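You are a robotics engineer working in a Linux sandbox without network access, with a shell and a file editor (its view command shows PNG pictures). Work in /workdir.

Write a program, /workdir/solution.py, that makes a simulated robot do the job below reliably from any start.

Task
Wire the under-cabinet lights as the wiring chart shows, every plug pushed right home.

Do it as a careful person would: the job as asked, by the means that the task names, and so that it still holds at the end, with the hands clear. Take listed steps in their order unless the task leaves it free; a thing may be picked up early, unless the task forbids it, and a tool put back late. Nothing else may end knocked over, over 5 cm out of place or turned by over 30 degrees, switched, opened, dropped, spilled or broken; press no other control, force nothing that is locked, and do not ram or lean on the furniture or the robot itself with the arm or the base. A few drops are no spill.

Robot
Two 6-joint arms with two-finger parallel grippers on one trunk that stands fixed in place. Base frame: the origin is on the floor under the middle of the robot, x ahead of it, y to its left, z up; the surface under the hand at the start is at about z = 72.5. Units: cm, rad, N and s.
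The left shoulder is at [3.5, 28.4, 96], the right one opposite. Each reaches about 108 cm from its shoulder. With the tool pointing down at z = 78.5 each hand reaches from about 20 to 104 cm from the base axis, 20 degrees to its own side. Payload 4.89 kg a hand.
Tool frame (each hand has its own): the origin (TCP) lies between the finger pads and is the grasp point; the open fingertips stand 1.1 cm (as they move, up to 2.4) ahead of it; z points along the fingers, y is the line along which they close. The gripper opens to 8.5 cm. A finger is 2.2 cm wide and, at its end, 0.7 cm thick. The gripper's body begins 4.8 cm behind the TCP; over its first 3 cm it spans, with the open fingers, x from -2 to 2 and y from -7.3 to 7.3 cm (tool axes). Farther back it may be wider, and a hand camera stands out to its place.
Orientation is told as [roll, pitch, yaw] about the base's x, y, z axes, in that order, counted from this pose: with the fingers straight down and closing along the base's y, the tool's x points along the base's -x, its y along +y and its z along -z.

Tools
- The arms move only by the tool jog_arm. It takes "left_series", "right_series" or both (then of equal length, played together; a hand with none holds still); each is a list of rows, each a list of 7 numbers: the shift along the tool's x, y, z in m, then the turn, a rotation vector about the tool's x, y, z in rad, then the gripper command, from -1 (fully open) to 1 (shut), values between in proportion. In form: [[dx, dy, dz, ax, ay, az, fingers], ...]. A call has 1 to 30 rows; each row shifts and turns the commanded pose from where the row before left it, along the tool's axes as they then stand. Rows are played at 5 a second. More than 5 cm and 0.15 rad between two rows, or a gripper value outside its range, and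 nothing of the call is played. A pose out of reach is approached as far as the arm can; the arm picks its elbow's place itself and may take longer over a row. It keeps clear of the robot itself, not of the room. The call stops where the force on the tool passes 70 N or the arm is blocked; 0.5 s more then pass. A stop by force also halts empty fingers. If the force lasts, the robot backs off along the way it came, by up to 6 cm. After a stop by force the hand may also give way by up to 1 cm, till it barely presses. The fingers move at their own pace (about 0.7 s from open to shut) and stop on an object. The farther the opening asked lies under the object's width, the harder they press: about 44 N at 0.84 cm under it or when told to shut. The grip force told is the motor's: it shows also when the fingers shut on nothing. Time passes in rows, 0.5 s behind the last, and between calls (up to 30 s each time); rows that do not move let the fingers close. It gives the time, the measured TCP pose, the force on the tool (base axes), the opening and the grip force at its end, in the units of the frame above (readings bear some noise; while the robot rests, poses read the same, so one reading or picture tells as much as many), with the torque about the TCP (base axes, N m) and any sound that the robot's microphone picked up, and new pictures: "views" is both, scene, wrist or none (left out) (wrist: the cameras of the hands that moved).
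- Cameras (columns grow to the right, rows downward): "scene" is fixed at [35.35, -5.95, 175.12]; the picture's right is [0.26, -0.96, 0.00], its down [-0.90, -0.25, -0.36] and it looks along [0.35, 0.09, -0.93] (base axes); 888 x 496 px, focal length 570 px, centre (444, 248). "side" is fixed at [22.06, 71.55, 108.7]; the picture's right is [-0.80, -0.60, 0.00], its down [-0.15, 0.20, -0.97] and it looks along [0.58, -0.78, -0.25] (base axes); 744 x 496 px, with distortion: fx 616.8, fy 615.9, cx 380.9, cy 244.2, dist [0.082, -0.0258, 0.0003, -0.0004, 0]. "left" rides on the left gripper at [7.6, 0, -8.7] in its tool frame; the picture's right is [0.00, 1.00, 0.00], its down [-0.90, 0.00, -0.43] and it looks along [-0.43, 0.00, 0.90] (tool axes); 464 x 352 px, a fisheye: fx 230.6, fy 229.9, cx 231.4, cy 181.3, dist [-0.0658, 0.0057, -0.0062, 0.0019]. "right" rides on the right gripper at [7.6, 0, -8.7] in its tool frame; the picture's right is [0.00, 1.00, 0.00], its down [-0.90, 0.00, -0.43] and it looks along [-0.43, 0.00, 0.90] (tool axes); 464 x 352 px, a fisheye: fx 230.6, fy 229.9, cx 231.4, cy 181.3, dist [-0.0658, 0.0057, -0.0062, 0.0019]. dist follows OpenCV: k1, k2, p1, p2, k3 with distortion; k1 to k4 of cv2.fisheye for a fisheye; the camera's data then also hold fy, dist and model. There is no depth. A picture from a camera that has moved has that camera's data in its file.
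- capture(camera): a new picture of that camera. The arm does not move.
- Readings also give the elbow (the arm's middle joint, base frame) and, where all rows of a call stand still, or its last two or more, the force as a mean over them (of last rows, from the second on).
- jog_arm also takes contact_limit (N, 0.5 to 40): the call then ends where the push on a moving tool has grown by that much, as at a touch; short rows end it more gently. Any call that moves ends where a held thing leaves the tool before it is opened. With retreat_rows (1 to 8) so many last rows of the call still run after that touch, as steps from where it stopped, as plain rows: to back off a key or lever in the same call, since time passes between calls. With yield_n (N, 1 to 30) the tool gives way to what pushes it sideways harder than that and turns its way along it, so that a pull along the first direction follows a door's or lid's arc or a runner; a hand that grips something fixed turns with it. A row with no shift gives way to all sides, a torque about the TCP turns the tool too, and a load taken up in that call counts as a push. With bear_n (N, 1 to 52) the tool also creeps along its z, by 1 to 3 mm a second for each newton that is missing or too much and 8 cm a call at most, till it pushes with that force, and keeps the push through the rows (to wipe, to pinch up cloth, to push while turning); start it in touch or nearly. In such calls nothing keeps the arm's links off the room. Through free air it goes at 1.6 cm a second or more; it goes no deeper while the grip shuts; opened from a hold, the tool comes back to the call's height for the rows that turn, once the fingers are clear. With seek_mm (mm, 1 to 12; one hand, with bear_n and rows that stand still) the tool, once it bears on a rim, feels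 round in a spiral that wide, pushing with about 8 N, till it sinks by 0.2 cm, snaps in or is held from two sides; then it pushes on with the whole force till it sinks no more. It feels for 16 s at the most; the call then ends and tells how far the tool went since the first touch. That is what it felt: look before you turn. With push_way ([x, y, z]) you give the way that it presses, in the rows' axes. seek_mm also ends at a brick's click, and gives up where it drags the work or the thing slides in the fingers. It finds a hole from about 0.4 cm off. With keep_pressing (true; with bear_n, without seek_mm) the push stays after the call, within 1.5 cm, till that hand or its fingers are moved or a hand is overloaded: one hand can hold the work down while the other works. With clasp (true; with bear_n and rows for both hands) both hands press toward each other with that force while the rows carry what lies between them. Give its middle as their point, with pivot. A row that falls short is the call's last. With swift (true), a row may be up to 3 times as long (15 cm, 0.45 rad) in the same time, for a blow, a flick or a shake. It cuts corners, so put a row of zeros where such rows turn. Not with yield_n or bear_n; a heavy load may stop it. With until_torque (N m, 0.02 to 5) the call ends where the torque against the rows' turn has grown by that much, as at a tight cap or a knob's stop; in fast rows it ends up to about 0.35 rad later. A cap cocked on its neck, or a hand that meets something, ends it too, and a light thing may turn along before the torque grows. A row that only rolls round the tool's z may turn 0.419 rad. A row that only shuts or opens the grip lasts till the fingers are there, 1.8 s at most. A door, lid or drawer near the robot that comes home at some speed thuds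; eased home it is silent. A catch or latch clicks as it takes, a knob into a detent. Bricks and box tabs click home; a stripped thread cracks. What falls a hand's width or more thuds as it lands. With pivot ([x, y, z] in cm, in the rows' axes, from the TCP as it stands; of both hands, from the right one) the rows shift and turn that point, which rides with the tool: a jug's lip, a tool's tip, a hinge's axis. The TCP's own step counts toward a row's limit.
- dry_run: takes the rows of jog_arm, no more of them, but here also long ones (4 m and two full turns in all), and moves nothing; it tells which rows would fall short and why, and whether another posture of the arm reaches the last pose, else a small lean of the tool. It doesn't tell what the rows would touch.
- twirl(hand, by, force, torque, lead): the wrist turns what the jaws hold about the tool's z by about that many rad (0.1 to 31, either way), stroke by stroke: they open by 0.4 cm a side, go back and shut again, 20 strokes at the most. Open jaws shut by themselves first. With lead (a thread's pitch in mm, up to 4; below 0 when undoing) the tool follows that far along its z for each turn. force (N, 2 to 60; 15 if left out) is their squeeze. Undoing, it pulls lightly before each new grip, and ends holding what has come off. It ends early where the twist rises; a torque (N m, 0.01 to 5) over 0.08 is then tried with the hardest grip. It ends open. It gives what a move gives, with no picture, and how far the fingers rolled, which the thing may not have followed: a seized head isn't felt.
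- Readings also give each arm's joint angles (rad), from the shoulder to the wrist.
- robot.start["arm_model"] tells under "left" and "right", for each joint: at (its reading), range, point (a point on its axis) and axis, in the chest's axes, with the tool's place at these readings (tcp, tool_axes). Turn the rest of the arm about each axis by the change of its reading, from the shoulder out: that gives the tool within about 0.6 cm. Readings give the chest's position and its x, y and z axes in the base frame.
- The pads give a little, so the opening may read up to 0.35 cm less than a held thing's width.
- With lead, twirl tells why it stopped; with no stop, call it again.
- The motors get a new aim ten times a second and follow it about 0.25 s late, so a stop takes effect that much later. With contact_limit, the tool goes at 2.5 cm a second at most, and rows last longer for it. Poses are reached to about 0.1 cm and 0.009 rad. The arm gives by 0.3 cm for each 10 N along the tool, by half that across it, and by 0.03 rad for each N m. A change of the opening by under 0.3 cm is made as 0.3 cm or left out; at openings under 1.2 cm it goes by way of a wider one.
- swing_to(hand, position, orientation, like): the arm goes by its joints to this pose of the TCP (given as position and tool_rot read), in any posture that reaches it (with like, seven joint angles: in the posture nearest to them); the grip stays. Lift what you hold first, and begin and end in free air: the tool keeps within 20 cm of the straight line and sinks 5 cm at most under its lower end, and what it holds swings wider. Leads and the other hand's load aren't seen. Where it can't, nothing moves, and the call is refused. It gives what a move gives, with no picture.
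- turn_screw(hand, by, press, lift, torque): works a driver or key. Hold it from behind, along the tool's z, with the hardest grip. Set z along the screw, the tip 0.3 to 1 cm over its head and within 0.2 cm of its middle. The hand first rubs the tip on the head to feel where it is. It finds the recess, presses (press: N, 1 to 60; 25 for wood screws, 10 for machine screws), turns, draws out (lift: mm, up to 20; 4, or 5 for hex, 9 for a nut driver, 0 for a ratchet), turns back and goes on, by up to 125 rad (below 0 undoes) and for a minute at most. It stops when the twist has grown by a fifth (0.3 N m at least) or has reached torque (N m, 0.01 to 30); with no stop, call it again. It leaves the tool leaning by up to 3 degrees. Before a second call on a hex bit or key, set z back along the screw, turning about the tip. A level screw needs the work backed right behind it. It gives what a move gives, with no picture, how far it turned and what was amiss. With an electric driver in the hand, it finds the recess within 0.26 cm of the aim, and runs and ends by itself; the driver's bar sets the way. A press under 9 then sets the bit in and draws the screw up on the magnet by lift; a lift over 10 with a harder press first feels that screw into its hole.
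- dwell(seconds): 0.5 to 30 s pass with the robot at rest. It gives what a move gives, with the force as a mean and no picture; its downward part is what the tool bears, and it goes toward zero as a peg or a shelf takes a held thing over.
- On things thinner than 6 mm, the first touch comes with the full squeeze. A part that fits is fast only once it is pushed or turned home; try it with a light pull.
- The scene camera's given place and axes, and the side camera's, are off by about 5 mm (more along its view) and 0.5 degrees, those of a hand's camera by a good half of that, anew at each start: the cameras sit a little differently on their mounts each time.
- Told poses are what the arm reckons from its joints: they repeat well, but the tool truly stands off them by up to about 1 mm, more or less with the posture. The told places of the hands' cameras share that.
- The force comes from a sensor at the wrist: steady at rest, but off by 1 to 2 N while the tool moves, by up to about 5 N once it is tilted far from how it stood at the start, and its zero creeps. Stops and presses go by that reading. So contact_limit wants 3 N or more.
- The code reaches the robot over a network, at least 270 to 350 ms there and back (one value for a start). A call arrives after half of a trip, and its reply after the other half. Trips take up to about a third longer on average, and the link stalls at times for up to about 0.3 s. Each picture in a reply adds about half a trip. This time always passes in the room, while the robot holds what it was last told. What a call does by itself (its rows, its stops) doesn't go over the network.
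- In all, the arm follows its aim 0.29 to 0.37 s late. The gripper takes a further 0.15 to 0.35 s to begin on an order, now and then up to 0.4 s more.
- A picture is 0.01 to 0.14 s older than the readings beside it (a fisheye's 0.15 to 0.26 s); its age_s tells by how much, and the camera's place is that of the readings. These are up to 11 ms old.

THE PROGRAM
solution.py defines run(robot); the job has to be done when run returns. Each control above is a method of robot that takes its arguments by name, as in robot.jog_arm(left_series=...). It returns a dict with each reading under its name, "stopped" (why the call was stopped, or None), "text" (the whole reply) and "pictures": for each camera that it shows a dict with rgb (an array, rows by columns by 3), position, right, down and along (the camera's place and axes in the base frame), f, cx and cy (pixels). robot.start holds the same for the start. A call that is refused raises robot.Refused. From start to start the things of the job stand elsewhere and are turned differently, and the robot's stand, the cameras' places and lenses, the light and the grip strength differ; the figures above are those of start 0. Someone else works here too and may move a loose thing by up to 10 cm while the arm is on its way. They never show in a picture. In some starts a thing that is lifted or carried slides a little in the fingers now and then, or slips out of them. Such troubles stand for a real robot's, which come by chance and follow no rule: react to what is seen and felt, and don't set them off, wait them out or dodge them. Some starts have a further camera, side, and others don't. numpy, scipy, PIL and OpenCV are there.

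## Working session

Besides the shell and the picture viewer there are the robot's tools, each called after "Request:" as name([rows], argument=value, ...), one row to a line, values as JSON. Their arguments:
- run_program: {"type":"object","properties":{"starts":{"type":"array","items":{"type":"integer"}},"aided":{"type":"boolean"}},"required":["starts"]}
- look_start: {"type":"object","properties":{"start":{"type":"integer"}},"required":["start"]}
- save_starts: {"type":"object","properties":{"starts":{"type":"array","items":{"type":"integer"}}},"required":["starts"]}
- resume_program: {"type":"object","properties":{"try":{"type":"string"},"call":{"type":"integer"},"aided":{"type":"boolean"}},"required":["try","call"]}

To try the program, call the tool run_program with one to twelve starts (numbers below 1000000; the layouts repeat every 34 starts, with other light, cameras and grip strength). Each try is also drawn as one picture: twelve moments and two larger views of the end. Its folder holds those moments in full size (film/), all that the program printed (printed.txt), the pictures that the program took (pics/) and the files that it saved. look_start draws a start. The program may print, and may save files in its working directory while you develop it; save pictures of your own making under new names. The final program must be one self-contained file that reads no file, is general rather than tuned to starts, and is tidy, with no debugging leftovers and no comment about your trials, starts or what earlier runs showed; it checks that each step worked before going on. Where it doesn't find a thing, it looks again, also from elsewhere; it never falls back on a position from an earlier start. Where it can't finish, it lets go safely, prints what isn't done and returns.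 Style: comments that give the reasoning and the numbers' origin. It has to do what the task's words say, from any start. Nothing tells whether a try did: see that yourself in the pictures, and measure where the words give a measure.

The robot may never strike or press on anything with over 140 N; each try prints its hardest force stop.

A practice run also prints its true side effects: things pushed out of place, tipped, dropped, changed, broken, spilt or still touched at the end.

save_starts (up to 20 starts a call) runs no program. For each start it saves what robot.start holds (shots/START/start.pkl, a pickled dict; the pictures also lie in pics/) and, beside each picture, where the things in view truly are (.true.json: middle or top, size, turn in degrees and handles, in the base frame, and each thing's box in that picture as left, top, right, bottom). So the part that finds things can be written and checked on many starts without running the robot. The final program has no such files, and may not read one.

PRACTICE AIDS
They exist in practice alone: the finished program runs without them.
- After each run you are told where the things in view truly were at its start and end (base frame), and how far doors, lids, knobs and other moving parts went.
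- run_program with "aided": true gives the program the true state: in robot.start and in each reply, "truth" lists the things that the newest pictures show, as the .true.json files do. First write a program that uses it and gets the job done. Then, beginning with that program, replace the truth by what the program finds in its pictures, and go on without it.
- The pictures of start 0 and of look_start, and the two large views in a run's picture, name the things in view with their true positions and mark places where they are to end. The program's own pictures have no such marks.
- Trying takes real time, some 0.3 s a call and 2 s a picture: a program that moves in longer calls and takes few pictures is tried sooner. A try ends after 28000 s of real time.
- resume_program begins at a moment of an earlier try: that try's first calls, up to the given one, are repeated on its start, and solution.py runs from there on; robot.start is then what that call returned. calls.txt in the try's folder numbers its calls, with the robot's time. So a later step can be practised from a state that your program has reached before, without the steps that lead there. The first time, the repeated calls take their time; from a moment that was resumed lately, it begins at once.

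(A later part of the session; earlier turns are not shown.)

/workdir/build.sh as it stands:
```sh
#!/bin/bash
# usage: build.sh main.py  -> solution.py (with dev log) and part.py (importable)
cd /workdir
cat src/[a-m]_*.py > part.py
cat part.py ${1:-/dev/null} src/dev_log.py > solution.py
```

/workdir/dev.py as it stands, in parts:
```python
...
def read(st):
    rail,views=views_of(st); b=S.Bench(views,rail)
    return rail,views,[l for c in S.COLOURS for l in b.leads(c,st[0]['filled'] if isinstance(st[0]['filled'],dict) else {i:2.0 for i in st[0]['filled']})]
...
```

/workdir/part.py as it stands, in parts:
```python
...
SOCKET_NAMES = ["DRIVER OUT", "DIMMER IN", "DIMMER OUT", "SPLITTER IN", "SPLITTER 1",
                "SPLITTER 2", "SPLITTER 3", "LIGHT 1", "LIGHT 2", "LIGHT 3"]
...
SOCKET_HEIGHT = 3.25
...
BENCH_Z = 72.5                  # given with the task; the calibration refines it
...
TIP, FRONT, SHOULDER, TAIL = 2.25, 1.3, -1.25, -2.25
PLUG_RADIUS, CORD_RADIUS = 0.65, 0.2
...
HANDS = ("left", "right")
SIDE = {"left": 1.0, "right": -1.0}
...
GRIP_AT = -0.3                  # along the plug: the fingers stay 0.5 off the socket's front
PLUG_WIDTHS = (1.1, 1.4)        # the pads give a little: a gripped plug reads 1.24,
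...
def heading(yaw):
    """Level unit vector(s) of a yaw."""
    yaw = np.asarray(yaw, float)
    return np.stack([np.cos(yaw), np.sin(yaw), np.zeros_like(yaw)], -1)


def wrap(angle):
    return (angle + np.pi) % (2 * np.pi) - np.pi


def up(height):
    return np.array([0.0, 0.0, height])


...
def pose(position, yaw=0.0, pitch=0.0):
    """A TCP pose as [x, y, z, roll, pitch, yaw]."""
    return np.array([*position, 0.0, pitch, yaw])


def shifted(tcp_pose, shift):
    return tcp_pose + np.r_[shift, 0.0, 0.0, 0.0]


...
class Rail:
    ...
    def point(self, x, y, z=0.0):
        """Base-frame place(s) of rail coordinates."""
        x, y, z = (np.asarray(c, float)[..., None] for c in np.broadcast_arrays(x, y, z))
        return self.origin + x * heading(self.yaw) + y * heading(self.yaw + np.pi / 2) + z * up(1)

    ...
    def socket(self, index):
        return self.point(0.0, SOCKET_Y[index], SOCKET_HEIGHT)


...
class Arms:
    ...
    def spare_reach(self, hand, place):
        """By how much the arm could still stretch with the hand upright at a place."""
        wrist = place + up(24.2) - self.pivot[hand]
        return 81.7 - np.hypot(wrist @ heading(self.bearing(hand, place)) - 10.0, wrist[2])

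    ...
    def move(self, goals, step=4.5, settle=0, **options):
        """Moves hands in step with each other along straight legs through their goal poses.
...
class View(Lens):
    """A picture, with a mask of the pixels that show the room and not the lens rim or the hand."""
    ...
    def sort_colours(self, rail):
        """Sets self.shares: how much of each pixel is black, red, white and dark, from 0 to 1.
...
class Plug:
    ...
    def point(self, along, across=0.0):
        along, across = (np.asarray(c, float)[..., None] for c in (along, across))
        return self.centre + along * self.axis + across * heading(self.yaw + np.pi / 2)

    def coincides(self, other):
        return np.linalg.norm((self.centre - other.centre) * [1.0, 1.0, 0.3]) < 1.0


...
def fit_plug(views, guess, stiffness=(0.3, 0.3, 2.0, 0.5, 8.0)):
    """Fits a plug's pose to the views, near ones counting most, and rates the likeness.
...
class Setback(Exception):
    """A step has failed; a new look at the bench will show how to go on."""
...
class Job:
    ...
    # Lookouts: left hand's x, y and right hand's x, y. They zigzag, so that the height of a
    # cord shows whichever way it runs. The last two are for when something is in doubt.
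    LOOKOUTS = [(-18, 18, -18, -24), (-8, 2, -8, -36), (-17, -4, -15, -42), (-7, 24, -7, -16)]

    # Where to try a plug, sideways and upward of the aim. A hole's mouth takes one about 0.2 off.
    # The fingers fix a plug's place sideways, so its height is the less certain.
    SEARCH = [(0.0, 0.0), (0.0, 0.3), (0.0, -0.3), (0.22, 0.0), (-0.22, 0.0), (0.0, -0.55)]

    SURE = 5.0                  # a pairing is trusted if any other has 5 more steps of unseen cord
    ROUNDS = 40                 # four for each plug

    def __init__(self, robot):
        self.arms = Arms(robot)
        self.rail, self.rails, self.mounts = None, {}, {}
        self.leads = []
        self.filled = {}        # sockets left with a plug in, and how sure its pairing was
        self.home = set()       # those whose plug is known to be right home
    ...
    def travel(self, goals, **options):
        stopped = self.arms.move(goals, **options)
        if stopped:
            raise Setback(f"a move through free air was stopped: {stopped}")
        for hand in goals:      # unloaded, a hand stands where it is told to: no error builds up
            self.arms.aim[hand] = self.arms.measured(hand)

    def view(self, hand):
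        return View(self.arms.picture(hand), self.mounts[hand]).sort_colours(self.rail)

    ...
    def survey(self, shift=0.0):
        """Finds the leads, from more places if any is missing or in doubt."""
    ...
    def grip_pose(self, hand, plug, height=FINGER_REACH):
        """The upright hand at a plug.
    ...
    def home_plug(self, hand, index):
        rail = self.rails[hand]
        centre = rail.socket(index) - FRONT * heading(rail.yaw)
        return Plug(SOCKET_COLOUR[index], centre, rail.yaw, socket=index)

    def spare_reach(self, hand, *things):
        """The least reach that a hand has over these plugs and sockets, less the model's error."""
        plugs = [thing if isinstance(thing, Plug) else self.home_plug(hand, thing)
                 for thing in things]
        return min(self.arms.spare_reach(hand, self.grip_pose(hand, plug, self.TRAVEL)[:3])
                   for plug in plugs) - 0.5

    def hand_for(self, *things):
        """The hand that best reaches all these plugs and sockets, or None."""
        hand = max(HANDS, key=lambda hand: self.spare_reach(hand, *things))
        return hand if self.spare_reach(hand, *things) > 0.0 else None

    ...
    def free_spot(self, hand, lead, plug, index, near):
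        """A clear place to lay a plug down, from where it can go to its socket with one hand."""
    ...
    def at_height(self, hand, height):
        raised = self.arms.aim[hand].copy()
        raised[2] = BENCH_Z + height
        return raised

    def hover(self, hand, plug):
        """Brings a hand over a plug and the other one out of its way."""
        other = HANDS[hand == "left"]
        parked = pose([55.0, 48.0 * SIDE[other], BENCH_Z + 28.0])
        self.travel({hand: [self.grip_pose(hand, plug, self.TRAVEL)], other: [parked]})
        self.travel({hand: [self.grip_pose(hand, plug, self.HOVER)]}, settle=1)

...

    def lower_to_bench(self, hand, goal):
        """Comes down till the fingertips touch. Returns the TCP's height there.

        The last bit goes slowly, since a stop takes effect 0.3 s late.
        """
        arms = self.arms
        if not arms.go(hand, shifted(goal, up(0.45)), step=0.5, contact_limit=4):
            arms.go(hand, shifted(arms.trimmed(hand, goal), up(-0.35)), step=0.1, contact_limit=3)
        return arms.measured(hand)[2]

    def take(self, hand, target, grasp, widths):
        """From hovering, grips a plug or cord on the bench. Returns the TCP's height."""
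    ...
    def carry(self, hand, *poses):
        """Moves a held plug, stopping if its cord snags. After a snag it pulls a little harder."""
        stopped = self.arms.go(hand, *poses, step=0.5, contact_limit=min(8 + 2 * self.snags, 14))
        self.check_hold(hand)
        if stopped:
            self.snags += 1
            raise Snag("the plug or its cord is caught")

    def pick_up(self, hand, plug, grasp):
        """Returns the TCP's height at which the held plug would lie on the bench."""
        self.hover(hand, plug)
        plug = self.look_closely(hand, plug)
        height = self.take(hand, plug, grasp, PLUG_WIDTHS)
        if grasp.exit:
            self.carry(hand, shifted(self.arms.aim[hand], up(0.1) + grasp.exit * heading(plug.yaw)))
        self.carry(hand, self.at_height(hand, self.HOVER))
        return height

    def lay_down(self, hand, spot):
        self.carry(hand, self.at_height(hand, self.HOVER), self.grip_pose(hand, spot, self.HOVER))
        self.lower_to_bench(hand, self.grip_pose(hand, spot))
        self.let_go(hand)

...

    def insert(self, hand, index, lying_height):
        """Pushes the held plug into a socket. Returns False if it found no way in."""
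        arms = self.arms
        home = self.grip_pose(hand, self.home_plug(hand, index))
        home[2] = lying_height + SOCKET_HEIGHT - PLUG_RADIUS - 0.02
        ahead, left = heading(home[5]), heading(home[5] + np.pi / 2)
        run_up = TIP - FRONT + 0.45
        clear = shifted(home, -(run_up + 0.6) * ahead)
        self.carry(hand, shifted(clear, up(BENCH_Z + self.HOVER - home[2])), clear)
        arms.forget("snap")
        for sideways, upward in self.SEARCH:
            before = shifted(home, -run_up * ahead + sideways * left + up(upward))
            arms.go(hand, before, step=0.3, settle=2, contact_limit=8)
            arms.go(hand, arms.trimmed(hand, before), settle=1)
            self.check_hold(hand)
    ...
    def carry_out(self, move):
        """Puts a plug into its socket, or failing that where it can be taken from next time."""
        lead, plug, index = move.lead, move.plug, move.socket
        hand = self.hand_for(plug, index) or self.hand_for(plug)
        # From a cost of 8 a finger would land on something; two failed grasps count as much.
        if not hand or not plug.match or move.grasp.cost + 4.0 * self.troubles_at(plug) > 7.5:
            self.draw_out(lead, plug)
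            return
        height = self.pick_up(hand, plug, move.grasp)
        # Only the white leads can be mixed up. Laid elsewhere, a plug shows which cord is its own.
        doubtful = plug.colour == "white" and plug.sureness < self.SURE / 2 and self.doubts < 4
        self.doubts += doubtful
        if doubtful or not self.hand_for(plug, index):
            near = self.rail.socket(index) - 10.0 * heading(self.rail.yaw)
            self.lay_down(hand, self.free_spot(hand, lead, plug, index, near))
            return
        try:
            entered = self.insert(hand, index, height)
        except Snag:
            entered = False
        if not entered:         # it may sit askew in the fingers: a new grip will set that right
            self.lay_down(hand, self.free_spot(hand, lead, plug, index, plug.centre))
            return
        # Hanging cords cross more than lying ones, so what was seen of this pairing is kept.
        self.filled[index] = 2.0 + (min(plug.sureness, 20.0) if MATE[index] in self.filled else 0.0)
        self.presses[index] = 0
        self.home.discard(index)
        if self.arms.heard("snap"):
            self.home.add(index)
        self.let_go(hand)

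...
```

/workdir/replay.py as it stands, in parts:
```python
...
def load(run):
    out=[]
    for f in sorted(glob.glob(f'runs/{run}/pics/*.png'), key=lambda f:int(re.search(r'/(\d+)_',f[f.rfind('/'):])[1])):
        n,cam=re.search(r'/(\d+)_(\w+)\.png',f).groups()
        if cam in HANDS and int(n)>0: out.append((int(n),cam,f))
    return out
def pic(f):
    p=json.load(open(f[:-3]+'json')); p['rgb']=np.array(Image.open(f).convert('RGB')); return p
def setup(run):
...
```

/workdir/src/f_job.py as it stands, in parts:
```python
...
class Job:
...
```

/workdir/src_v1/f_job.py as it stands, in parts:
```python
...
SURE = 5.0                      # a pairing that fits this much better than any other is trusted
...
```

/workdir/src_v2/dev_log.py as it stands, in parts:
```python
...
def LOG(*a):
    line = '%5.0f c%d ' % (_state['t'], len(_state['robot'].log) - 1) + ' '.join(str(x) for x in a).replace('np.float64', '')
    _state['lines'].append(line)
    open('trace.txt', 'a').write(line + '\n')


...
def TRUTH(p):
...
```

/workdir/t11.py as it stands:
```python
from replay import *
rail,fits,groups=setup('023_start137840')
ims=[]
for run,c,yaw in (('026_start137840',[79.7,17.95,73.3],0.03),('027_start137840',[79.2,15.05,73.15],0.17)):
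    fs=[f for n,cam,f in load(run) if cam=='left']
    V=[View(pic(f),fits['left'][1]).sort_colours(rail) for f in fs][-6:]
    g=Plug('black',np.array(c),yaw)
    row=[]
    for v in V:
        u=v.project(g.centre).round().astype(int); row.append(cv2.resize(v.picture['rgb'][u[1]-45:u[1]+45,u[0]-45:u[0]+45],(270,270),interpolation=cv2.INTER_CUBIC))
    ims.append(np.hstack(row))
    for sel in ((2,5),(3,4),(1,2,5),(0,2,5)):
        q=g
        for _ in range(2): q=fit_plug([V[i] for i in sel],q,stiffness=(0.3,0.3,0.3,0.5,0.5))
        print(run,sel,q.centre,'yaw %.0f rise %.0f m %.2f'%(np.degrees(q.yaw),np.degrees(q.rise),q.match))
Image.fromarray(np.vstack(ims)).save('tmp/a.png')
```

View /workdir/tmp/a.png

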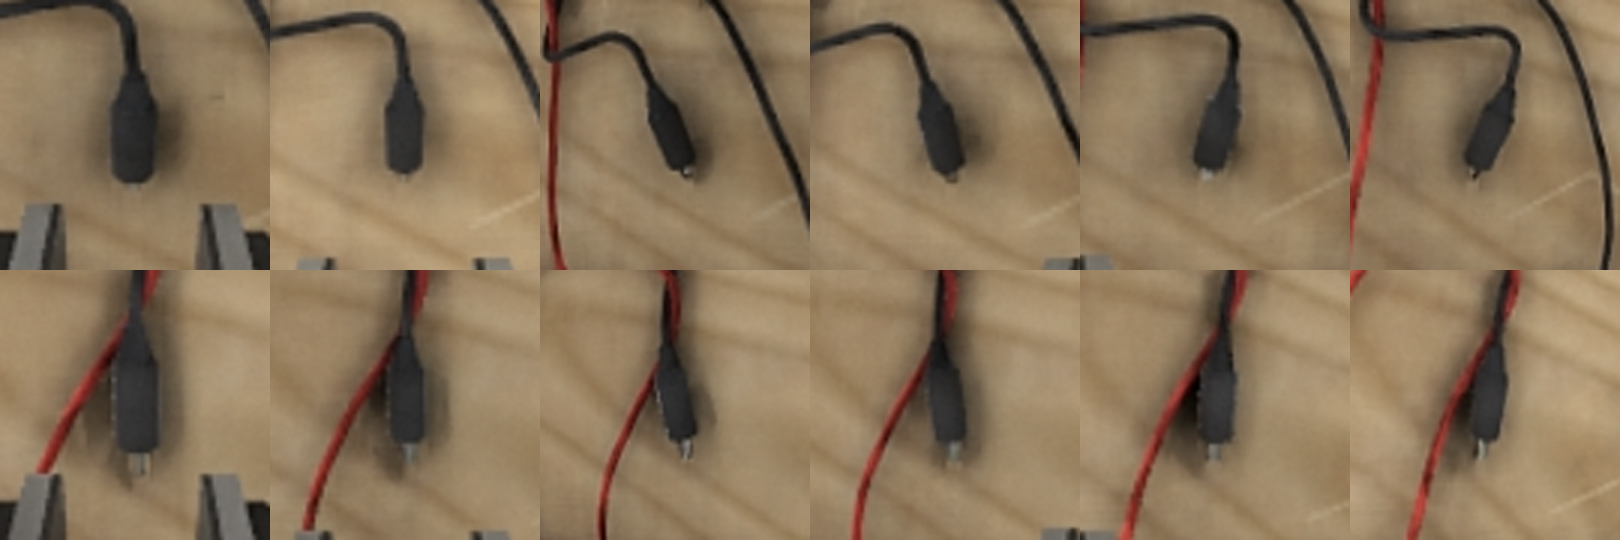

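```bash
cd /workdir && cp -r src src_v3 && python - <<'E'
import re
p='src/f_job.py'; s=open(p).read()
a=s.index('    def hover(self, hand, plug):'); b=s.index('    def lower_to_bench(')
print(s[a:b])
new='''    def come_over(self, hand, plug):
        """Brings a hand high over a plug and the other one out of its way."""
        other = HANDS[hand == "left"]
        parked = pose([55.0, 48.0 * SIDE[other], BENCH_Z + 28.0])
        self.travel({hand: [self.grip_pose(hand, plug, self.TRAVEL)], other: [parked]}, settle=1)

    def hover(self, hand, plug):
        self.come_over(hand, plug)
        self.travel({hand: [self.grip_pose(hand, plug, self.HOVER)]}, settle=1)

    def look_closely(self, hand, plug):
        """The plug as seen from nearby; someone may have moved it since the survey.

        Its cord can hold it tilted, which shows only from the sides. Ends hovering over it.
        """
        views = []
        for aside in (7.0, -7.0):           # 18 degrees off the vertical
            station = Plug(plug.colour, plug.point(0.0, aside), plug.yaw)
            if self.spare_reach(hand, station) > 0.0:
                self.come_over(hand, station)
                views.append(self.view(hand))
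        self.hover(hand, plug)
        views.append(self.view(hand))
        seen = fit_plug(views, plug, stiffness=(0.3, 0.3, 0.5, 0.5, 0.5))
        LOG('tilt %.0f z %.2f match %.2f views %d survey %.0f' % (np.degrees(seen.rise), seen.centre[2], seen.match, len(views), np.degrees(plug.rise)), TRUTH(seen))
        seen = fit_plug(views[-1:], seen.settled(),
                        stiffness=(0.3, 0.3, 100.0, 0.5, 100.0))     # one view tells no height
        LOG('close', seen.centre.round(2), round(seen.yaw, 2), 'moved', (seen.centre - plug.centre).round(2), 'match %.2f' % seen.match, TRUTH(seen))
        # A survey is off by less than this, so anything more is another thing or a moved one.
        if (seen.match < min(0.65, plug.match - 0.1) or abs(wrap(seen.yaw - plug.yaw)) > 0.3
                or np.linalg.norm((seen.centre - plug.centre)[:2]) > 0.9):
            self.trouble.append(plug.centre)
            raise Setback("the plug is not where it was")
        seen.centre = seen.point(-0.1)      # seen from behind, its top edge lengthens its front
        return seen

'''
s=s[:a]+new+s[b:]
a=s.index('    def pick_up(self'); b=s.index('    def lay_down(')
print(s[a:b])
s=s[:a]+'''    def pick_up(self, hand, plug, grasp):
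        """Returns how the plug is held: how far its axis is under the TCP, and its tilt."""
        plug = self.look_closely(hand, plug)
        height = self.take(hand, plug, grasp, PLUG_WIDTHS)
        if grasp.exit:
            self.carry(hand, shifted(self.arms.aim[hand], up(0.1) + grasp.exit * heading(plug.yaw)))
        self.carry(hand, self.at_height(hand, self.HOVER))
        return height - plug.point(GRIP_AT)[2], plug.rise

'''+s[b:]
old='''    def insert(self, hand, index, lying_height):
        """Pushes the held plug into a socket. Returns False if it found no way in."""
        arms = self.arms
        home = self.grip_pose(hand, self.home_plug(hand, index))
        home[2] = lying_height + SOCKET_HEIGHT - PLUG_RADIUS - 0.02
        ahead, left = heading(home[5]), heading(home[5] + np.pi / 2)
'''
assert old in s
s=s.replace(old,'''    def insert(self, hand, index, depth, tilt):
        """Pushes the held plug into a socket. Returns False if it found no way in."""
        arms = self.arms
        home = self.grip_pose(hand, self.home_plug(hand, index), SOCKET_HEIGHT - 0.02)
        ahead, left = heading(home[5]), heading(home[5] + np.pi / 2)
        # The hand leans by the plug's tilt, which brings the plug level.
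        home += pose(depth * (up(np.cos(tilt)) + np.sin(tilt) * ahead), pitch=tilt)
''')
a=s.index('        height = self.pick_up(hand, plug, move.grasp)'); b=s.index('        # Hanging cords cross more')
print(s[a:b])
s=s[:a]+'''        depth, tilt = self.pick_up(hand, plug, move.grasp)
        # Only the white leads can be mixed up. Laid elsewhere, a plug shows which cord is its own.
        doubtful = plug.colour == "white" and plug.sureness < self.SURE / 2 and self.doubts < 4
        self.doubts += doubtful
        if doubtful or not self.hand_for(plug, index):
            near = self.rail.socket(index) - 10.0 * heading(self.rail.yaw)
            self.lay_down(hand, self.free_spot(hand, lead, plug, index, near))
            return
        try:
            entered = self.LEANS[0] < tilt < self.LEANS[1] and self.insert(hand, index, depth, tilt)
        except Snag:
            entered = False
        if not entered:         # it may sit askew in the fingers: grip it anew, lying another way
            self.trouble.append(plug.centre)
            self.lay_down(hand, self.free_spot(hand, lead, plug, index, plug.centre))
            raise Setback(f"the plug did not go into {SOCKET_NAMES[index]}")
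'''+s[b:]
old='''    SURE = 5.0 '''
s=s.replace(old,'''    # How far the hand may lean at a socket: back till its camera nears the hanging cords, forward
    # till the fingers meet the housing's top edge.
    LEANS = (-0.55, 0.24)

'''+old)
open(p,'w').write(s)

p='src/d_leads.py'; s=open(p).read()
old='''    def coincides(self, other):'''
s=s.replace(old,'''    def settled(self):
        """The plug made level, and set on the bench, where it is so within the errors of a fit."""
        rise = self.rise if abs(self.rise) > 0.1 else 0.0
        resting = BENCH_Z + PLUG_RADIUS + FRONT * abs(np.sin(rise))      # on an edge of its body
        height = resting if self.centre[2] < resting + 0.6 else self.centre[2]
        return Plug(self.colour, np.r_[self.centre[:2], height], self.yaw, rise)

'''+old)
open(p,'w').write(s)
E
grep -n "self.hover" src/f_job.py; tail -c 200 src/c_view.py | cat -A | tail -5; head -5 src/d_leads.py | cat -A; ./build.sh && python -c "import solution" && cat >> t11.py <<'E'
print('as in the program')
for run,c,yaw,rise in (('026_start137840',[79.72,17.93,73.45],0.03,-0.3),('027_start137840',[79.25,15.02,73.02],0.14,-0.05)):
    fs=[f for n,cam,f in load(run) if cam=='left']
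    V=[View(pic(f),fits['left'][1]).sort_colours(rail) for f in fs][-6:]
    for sel in ((3,4,0),(3,0),(4,0),(0,)):
        q=fit_plug([V[i] for i in sel],Plug('black',np.array(c),yaw,rise),stiffness=(0.3,0.3,0.5,0.5,0.5))
        r=fit_plug(V[:1],q.settled(),stiffness=(0.3,0.3,100,0.5,100))
        print(sel,q.centre,'rise %.0f m %.2f'%(np.degrees(q.rise),q.match),'->',r.point(-0.1),'yaw %.0f rise %.1f m %.2f'%(np.degrees(r.yaw),np.degrees(r.rise),r.match))
E
cat src/[a-m]_*.py | grep -vE '^\s*(LOG|SHOW|PEEK)\(' > part.py; python t11.py | tail -9
```

```text
    def hover(self, hand, plug):
        """Brings a hand over a plug and the other one out of its way."""
        other = HANDS[hand == "left"]
        parked = pose([55.0, 48.0 * SIDE[other], BENCH_Z + 28.0])
        self.travel({hand: [self.grip_pose(hand, plug, self.TRAVEL)], other: [parked]})
        self.travel({hand: [self.grip_pose(hand, plug, self.HOVER)]}, settle=1)

    def look_closely(self, hand, plug):
        """The plug as seen from just above it; someone may have moved it since the survey."""
        lying = plug.centre[2] < BENCH_Z + PLUG_RADIUS + 0.6
        centre = np.r_[plug.centre[:2], BENCH_Z + PLUG_RADIUS if lying else plug.centre[2]]
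        seen = fit_plug([self.view(hand)], Plug(plug.colour, centre, plug.yaw),
                        stiffness=(0.3, 0.3, 100.0, 0.5, 100.0))     # one view tells no height
        LOG('close', seen.centre.round(2), round(seen.yaw, 2), 'moved', (seen.centre - plug.centre).round(2), 'match %.2f' % seen.match, TRUTH(seen))
        # A survey is off by less than this, so anything more is another thing or a moved one.
        if (seen.match < min(0.65, plug.match - 0.1) or abs(wrap(seen.yaw - plug.yaw)) > 0.3
                or np.linalg.norm((seen.centre - plug.centre)[:2]) > 0.9):
            self.trouble.append(plug.centre)
            raise Setback("the plug is not where it was")
        seen.centre = seen.point(-0.1)      # seen from behind, its top edge lengthens its front
        return seen


    def pick_up(self, hand, plug, grasp):
        """Returns the TCP's height at which the held plug would lie on the bench."""
        self.hover(hand, plug)
        plug = self.look_closely(hand, plug)
        height = self.take(hand, plug, grasp, PLUG_WIDTHS)
        if grasp.exit:
            self.carry(hand, shifted(self.arms.aim[hand], up(0.1) + grasp.exit * heading(plug.yaw)))
        self.carry(hand, self.at_height(hand, self.HOVER))
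        return height


        height = self.pick_up(hand, plug, move.grasp)
        # Only the white leads can be mixed up. Laid elsewhere, a plug shows which cord is its own.
        doubtful = plug.colour == "white" and plug.sureness < self.SURE / 2 and self.doubts < 4
        self.doubts += doubtful
        if doubtful or not self.hand_for(plug, index):
            near = self.rail.socket(index) - 10.0 * heading(self.rail.yaw)
            self.lay_down(hand, self.free_spot(hand, lead, plug, index, near))
            return
        try:
            entered = self.insert(hand, index, height)
        except Snag:
            entered = False
        if not entered:         # it may sit askew in the fingers: a new grip will set that right
            self.lay_down(hand, self.free_spot(hand, lead, plug, index, plug.centre))
            return

262:        self.hover(hand, plug)
408:        self.hover(hand, target)
480:        self.hover(hand, hold)
p.r_[rail.origin, rail.yaw, np.zeros(6)]$
    v = least_squares(residuals, start, loss="soft_l1", f_scale=1.5, x_scale="jac").x$
    return Rail(v[:3], v[3]), v[4:], np.linalg.norm(misses(v), axis=1)$
$
$
$
$
# ------------------------------------------------------------------------------------------------$
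# Plugs and cords$
# ------------------------------------------------------------------------------------------------$
as in the program
(3, 4, 0) [79.74 17.9  73.54] rise -20 m 0.95 -> [79.64 17.89 73.63] yaw 3 rise -20.1 m 0.96
(3, 0) [79.73 17.9  73.53] rise -19 m 0.95 -> [79.64 17.9  73.61] yaw 3 rise -19.1 m 0.96
(4, 0) [79.75 17.9  73.53] rise -20 m 0.96 -> [79.66 17.9  73.62] yaw 3 rise -19.6 m 0.96
(0,) [80.09 17.91 72.82] rise -12 m 0.96 -> [79.71 17.9  73.5 ] yaw 4 rise -12.0 m 0.95
(3, 4, 0) [79.24 15.06 73.17] rise 2 m 0.96 -> [79.18 15.06 73.15] yaw 9 rise 0.0 m 0.96
(3, 0) [79.2  15.06 73.22] rise 4 m 0.96 -> [79.18 15.06 73.15] yaw 9 rise 0.0 m 0.96
(4, 0) [79.23 15.06 73.16] rise 4 m 0.96 -> [79.18 15.06 73.15] yaw 9 rise 0.0 m 0.96
(0,) [79.16 15.06 73.28] rise 6 m 0.97 -> [79.05 15.04 73.28] yaw 9 rise 6.3 m 0.97
```

View /workdir/start0/pics/000_side.png

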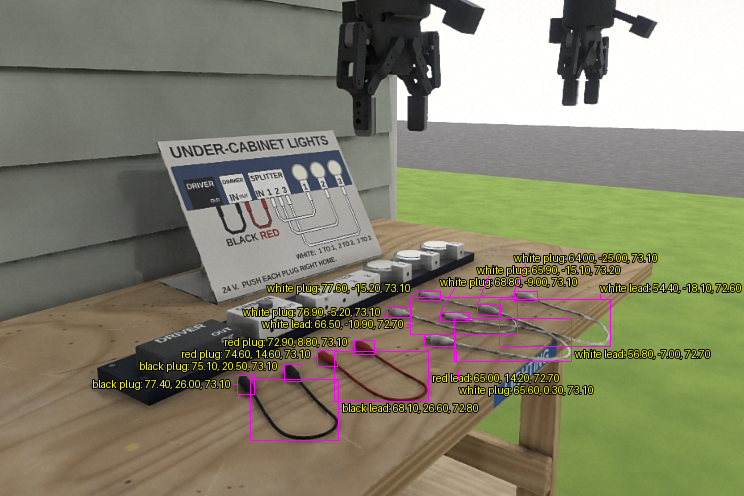

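```bash
cd /workdir && python - <<'E'
p='src/f_job.py'; s=open(p).read()
a=s.index('        views = []\n        for aside in (7.0'); b=s.index("        LOG('close'")
s=s[:a]+'''        # 7 aside is 18 degrees off the vertical; straight above has to do where that is too far.
        stations = [Plug(plug.colour, plug.point(0.0, aside), plug.yaw) for aside in (7, -7, 0)]
        views = []
        for station in sorted(stations, key=lambda at: self.spare_reach(hand, at) < 0.0)[:2]:
            self.come_over(hand, station)
            views.append(self.view(hand))
        seen = fit_plug(views, plug, stiffness=(0.3, 0.3, 0.5, 0.5, 0.5))
        LOG('tilt %.0f z %.2f match %.2f survey %.0f' % (np.degrees(seen.rise), seen.centre[2], seen.match, np.degrees(plug.rise)), plug.colour, TRUTH(seen))
        self.hover(hand, plug)
        seen = fit_plug([self.view(hand)], seen.settled(),
                        stiffness=(0.3, 0.3, 100.0, 0.5, 100.0))     # one view tells no height
'''+s[b:]
s=s.replace("aside in (7, -7, 0)]","aside in (7, -7, 0)]")
open(p,'w').write(s)
p='src/c_view.py'; s=open(p).read().rstrip('\n')+'\n'; open(p,'w').write(s)
E
python - <<'E'
import pickle
from replay import *
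rail,fits,groups=setup('023_start137840')
st=pickle.load(open('runs/024_start137840/log.pkl','rb'))[0][2]
R=lambda r:'Rail(np.array(%r), %r)'%(r.origin.tolist(),float(r.yaw))
pt={h:{'point':[list(map(float,st['arm_model'][h]['point'][0]))]} for h in HANDS}
open('src/x_resume.py','w').write(f'''

_init = Job.__init__
def _resumed(self, robot):
    robot.start = dict(robot.start, arm_model={pt!r})
    robot.start.setdefault("chest position", {list(map(float,st['chest position']))!r})
    _init(self, robot)
    self.rail = {R(rail)}
    self.rails = dict(left={R(fits['left'][0])}, right={R(fits['right'][0])})
    self.mounts = dict(left=np.array({fits['left'][1].tolist()!r}), right=np.array({fits['right'][1].tolist()!r}))
    self.filled = {{i: 10.0 for i in range(10) if i != 1}}
    self.home = set(self.filled); self.presses = dict.fromkeys(self.filled, 0)
Job.__init__ = _resumed
Job.locate_rail = Job.calibrate = lambda self: None
Job.ROUNDS = 6
''')
E
./build.sh src/x_resume.py && python -c "import solution"
```

```text
(no output)
```

Request:
resume_program(try="023_start137840", call=304, aided=true)

```text
start 137840: the program ran to its end; ended at 846 s after 42 calls; force stops 0; side effects: none; picture: runs/028_start137840/film.png
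truly, at the start (base frame, cm): black lead middle [70.0, 24.6, 72.8]; black plug middle [77.7, 30.2, 73.1], turned -72.0 degrees; black plug middle [79.0, 25.0, 73.2], turned -67.0 degrees; red lead middle [74.1, 22.7, 72.9]; red plug middle [83.3, 19.7, 73.1], turned -127.0 degrees; red plug middle [79.7, 14.9, 73.1], turned -125.0 degrees; white lead middle [68.3, -9.6, 72.8]; white plug middle [79.6, -6.0, 73.1], turned -98.0 degrees; white plug middle [78.3, -15.9, 73.1], turned -99.0 degrees; white lead middle [72.9, -14.2, 72.7]; white plug middle [84.0, -10.0, 73.1], turned -94.0 degrees; white plug middle [83.2, -20.0, 73.1], turned -94.0 degrees; white lead middle [70.9, -36.6, 72.7]; white plug middle [81.1, -30.6, 73.1], turned -84.0 degrees; white plug middle [82.1, -40.5, 73.1], turned -84.0 degrees
truly, at the end (base frame, cm): black lead middle [80.1, 17.1, 74.3]; black plug middle [86.7, 24.1, 75.7], turned -90.0 degrees; black plug middle [86.7, 16.5, 75.8], turned -88.0 degrees; red lead middle [77.7, 9.1, 74.1]; red plug middle [86.7, 12.5, 75.7], turned -90.0 degrees; red plug middle [86.6, 5.3, 75.7], turned -91.0 degrees; white lead middle [76.6, -7.9, 73.9]; white plug middle [86.7, 1.1, 75.7], turned -90.0 degrees; white plug middle [86.7, -16.5, 75.7], turned -90.0 degrees; white lead middle [78.2, -15.9, 74.1]; white plug middle [86.7, -2.5, 75.7], turned -90.0 degrees; white plug middle [86.7, -26.0, 75.7], turned -90.0 degrees; white lead middle [79.2, -20.3, 74.6]; white plug middle [86.7, -6.2, 75.7], turned -89.0 degrees; white plug middle [86.7, -35.5, 75.7], turned -91.0 degrees; wiring chart middle [115.4, -3.4, 85.8], turned -97.0 degrees
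All five leads are plugged in as the chart shows.
real 124 s, cpu 24 s, surveys 3
```

```bash
cd /workdir && cp tmp/final_v1.py solution.py; cut -c1-200 runs/028_start137840/trace.txt
```

```text
  759 c6 survey 0 4 margin 1.6 b37[.66@0-0.1 .88] r7[.95@2+0.1 .95@3-0.1] w5[.95@4+0.0 .95@7+0.1] w6[.96@8+0.0 .95@5+0.0] w4[.94@9+0.1 .95@6+0.0]
  775 c13 survey 1 8 margin 17.7 b37[.74@0-0.0 .92] r7[.94@2+0.1 .95@3-0.0] w5[.95@7+0.1 .94@4+0.0] w6[.96@8+0.0 .94@5+0.1] w4[.95@9+0.1 .94@6+0.1]
  775 c14 MOVE black [79.7 17.9 73.5] 0.04 -> 1 left Grasp(entry=0, aside=0.0, exit=0, cost=(0.0)) sure 18 cost 4.2
  790 c18 tilt -22 z 73.48 match 0.96 survey -19 black err(0.03 -0.10 -0.12 a-19 tilt 67)
  794 c21 close [79.69 17.9  73.65] 0.05 moved [-0.04  0.02  0.13] match 0.96 err(-0.01 -0.10 0.05 a-19 tilt 67)
  802 c24 touch 74.86
  805 c26 grip 1.22 [79.35 17.88 74.93  0.    0.    0.05] [-0.1  1.1 -0.3] 42.0 err(-0.10 0.00 0.08 a-21 tilt 67)
  819 c31 poke (0.0, 0.0) short 0.92 off [ 0.01 -0.05 -0.   -0.    0.  ] [-0.6  0.5  0. ] False err(0.83 -0.04 0.14 a-1 tilt 89)
  827 c35 poke (0.0, 0.3) short -0.07 off [0.02 0.12 0.   0.01 0.  ] [-2.4  1.2 -2.8] True err(-0.17 -0.14 -0.06 a-2 tilt 88)
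  845 c44 survey 2 4 margin 26.9 b12[.80@1-0.1 .68@0-0.1] r8[.94@3-0.1 .94@2+0.1] w5[.96@7+0.1 .93@4-0.0] w6[.97@8-0.0 .95@5+0.1] w4[.95@9+0.1 .94@6-0.0]
```

```bash
cd /workdir && python -c "
a=[5001+3*i for i in range(12)]+[71400,104619,137840,171059,204279,237500,270721,303951,337170,370390,403609,436830]
done={x%34 for x in a}; print(sorted(set(range(34))-done)); print([x%34 for x in a])
print([6800+x for x in (4,38,72,8,11,14,16,17,19,20,22,23)])"; ./build.sh && python -c "import solution"
```

```text
[8, 11, 14, 16, 17, 19, 20, 22, 23, 31]
[3, 6, 9, 12, 15, 18, 21, 24, 27, 30, 33, 2, 0, 1, 4, 5, 7, 10, 13, 25, 26, 28, 29, 32]
[6804, 6838, 6872, 6808, 6811, 6814, 6816, 6817, 6819, 6820, 6822, 6823]
```

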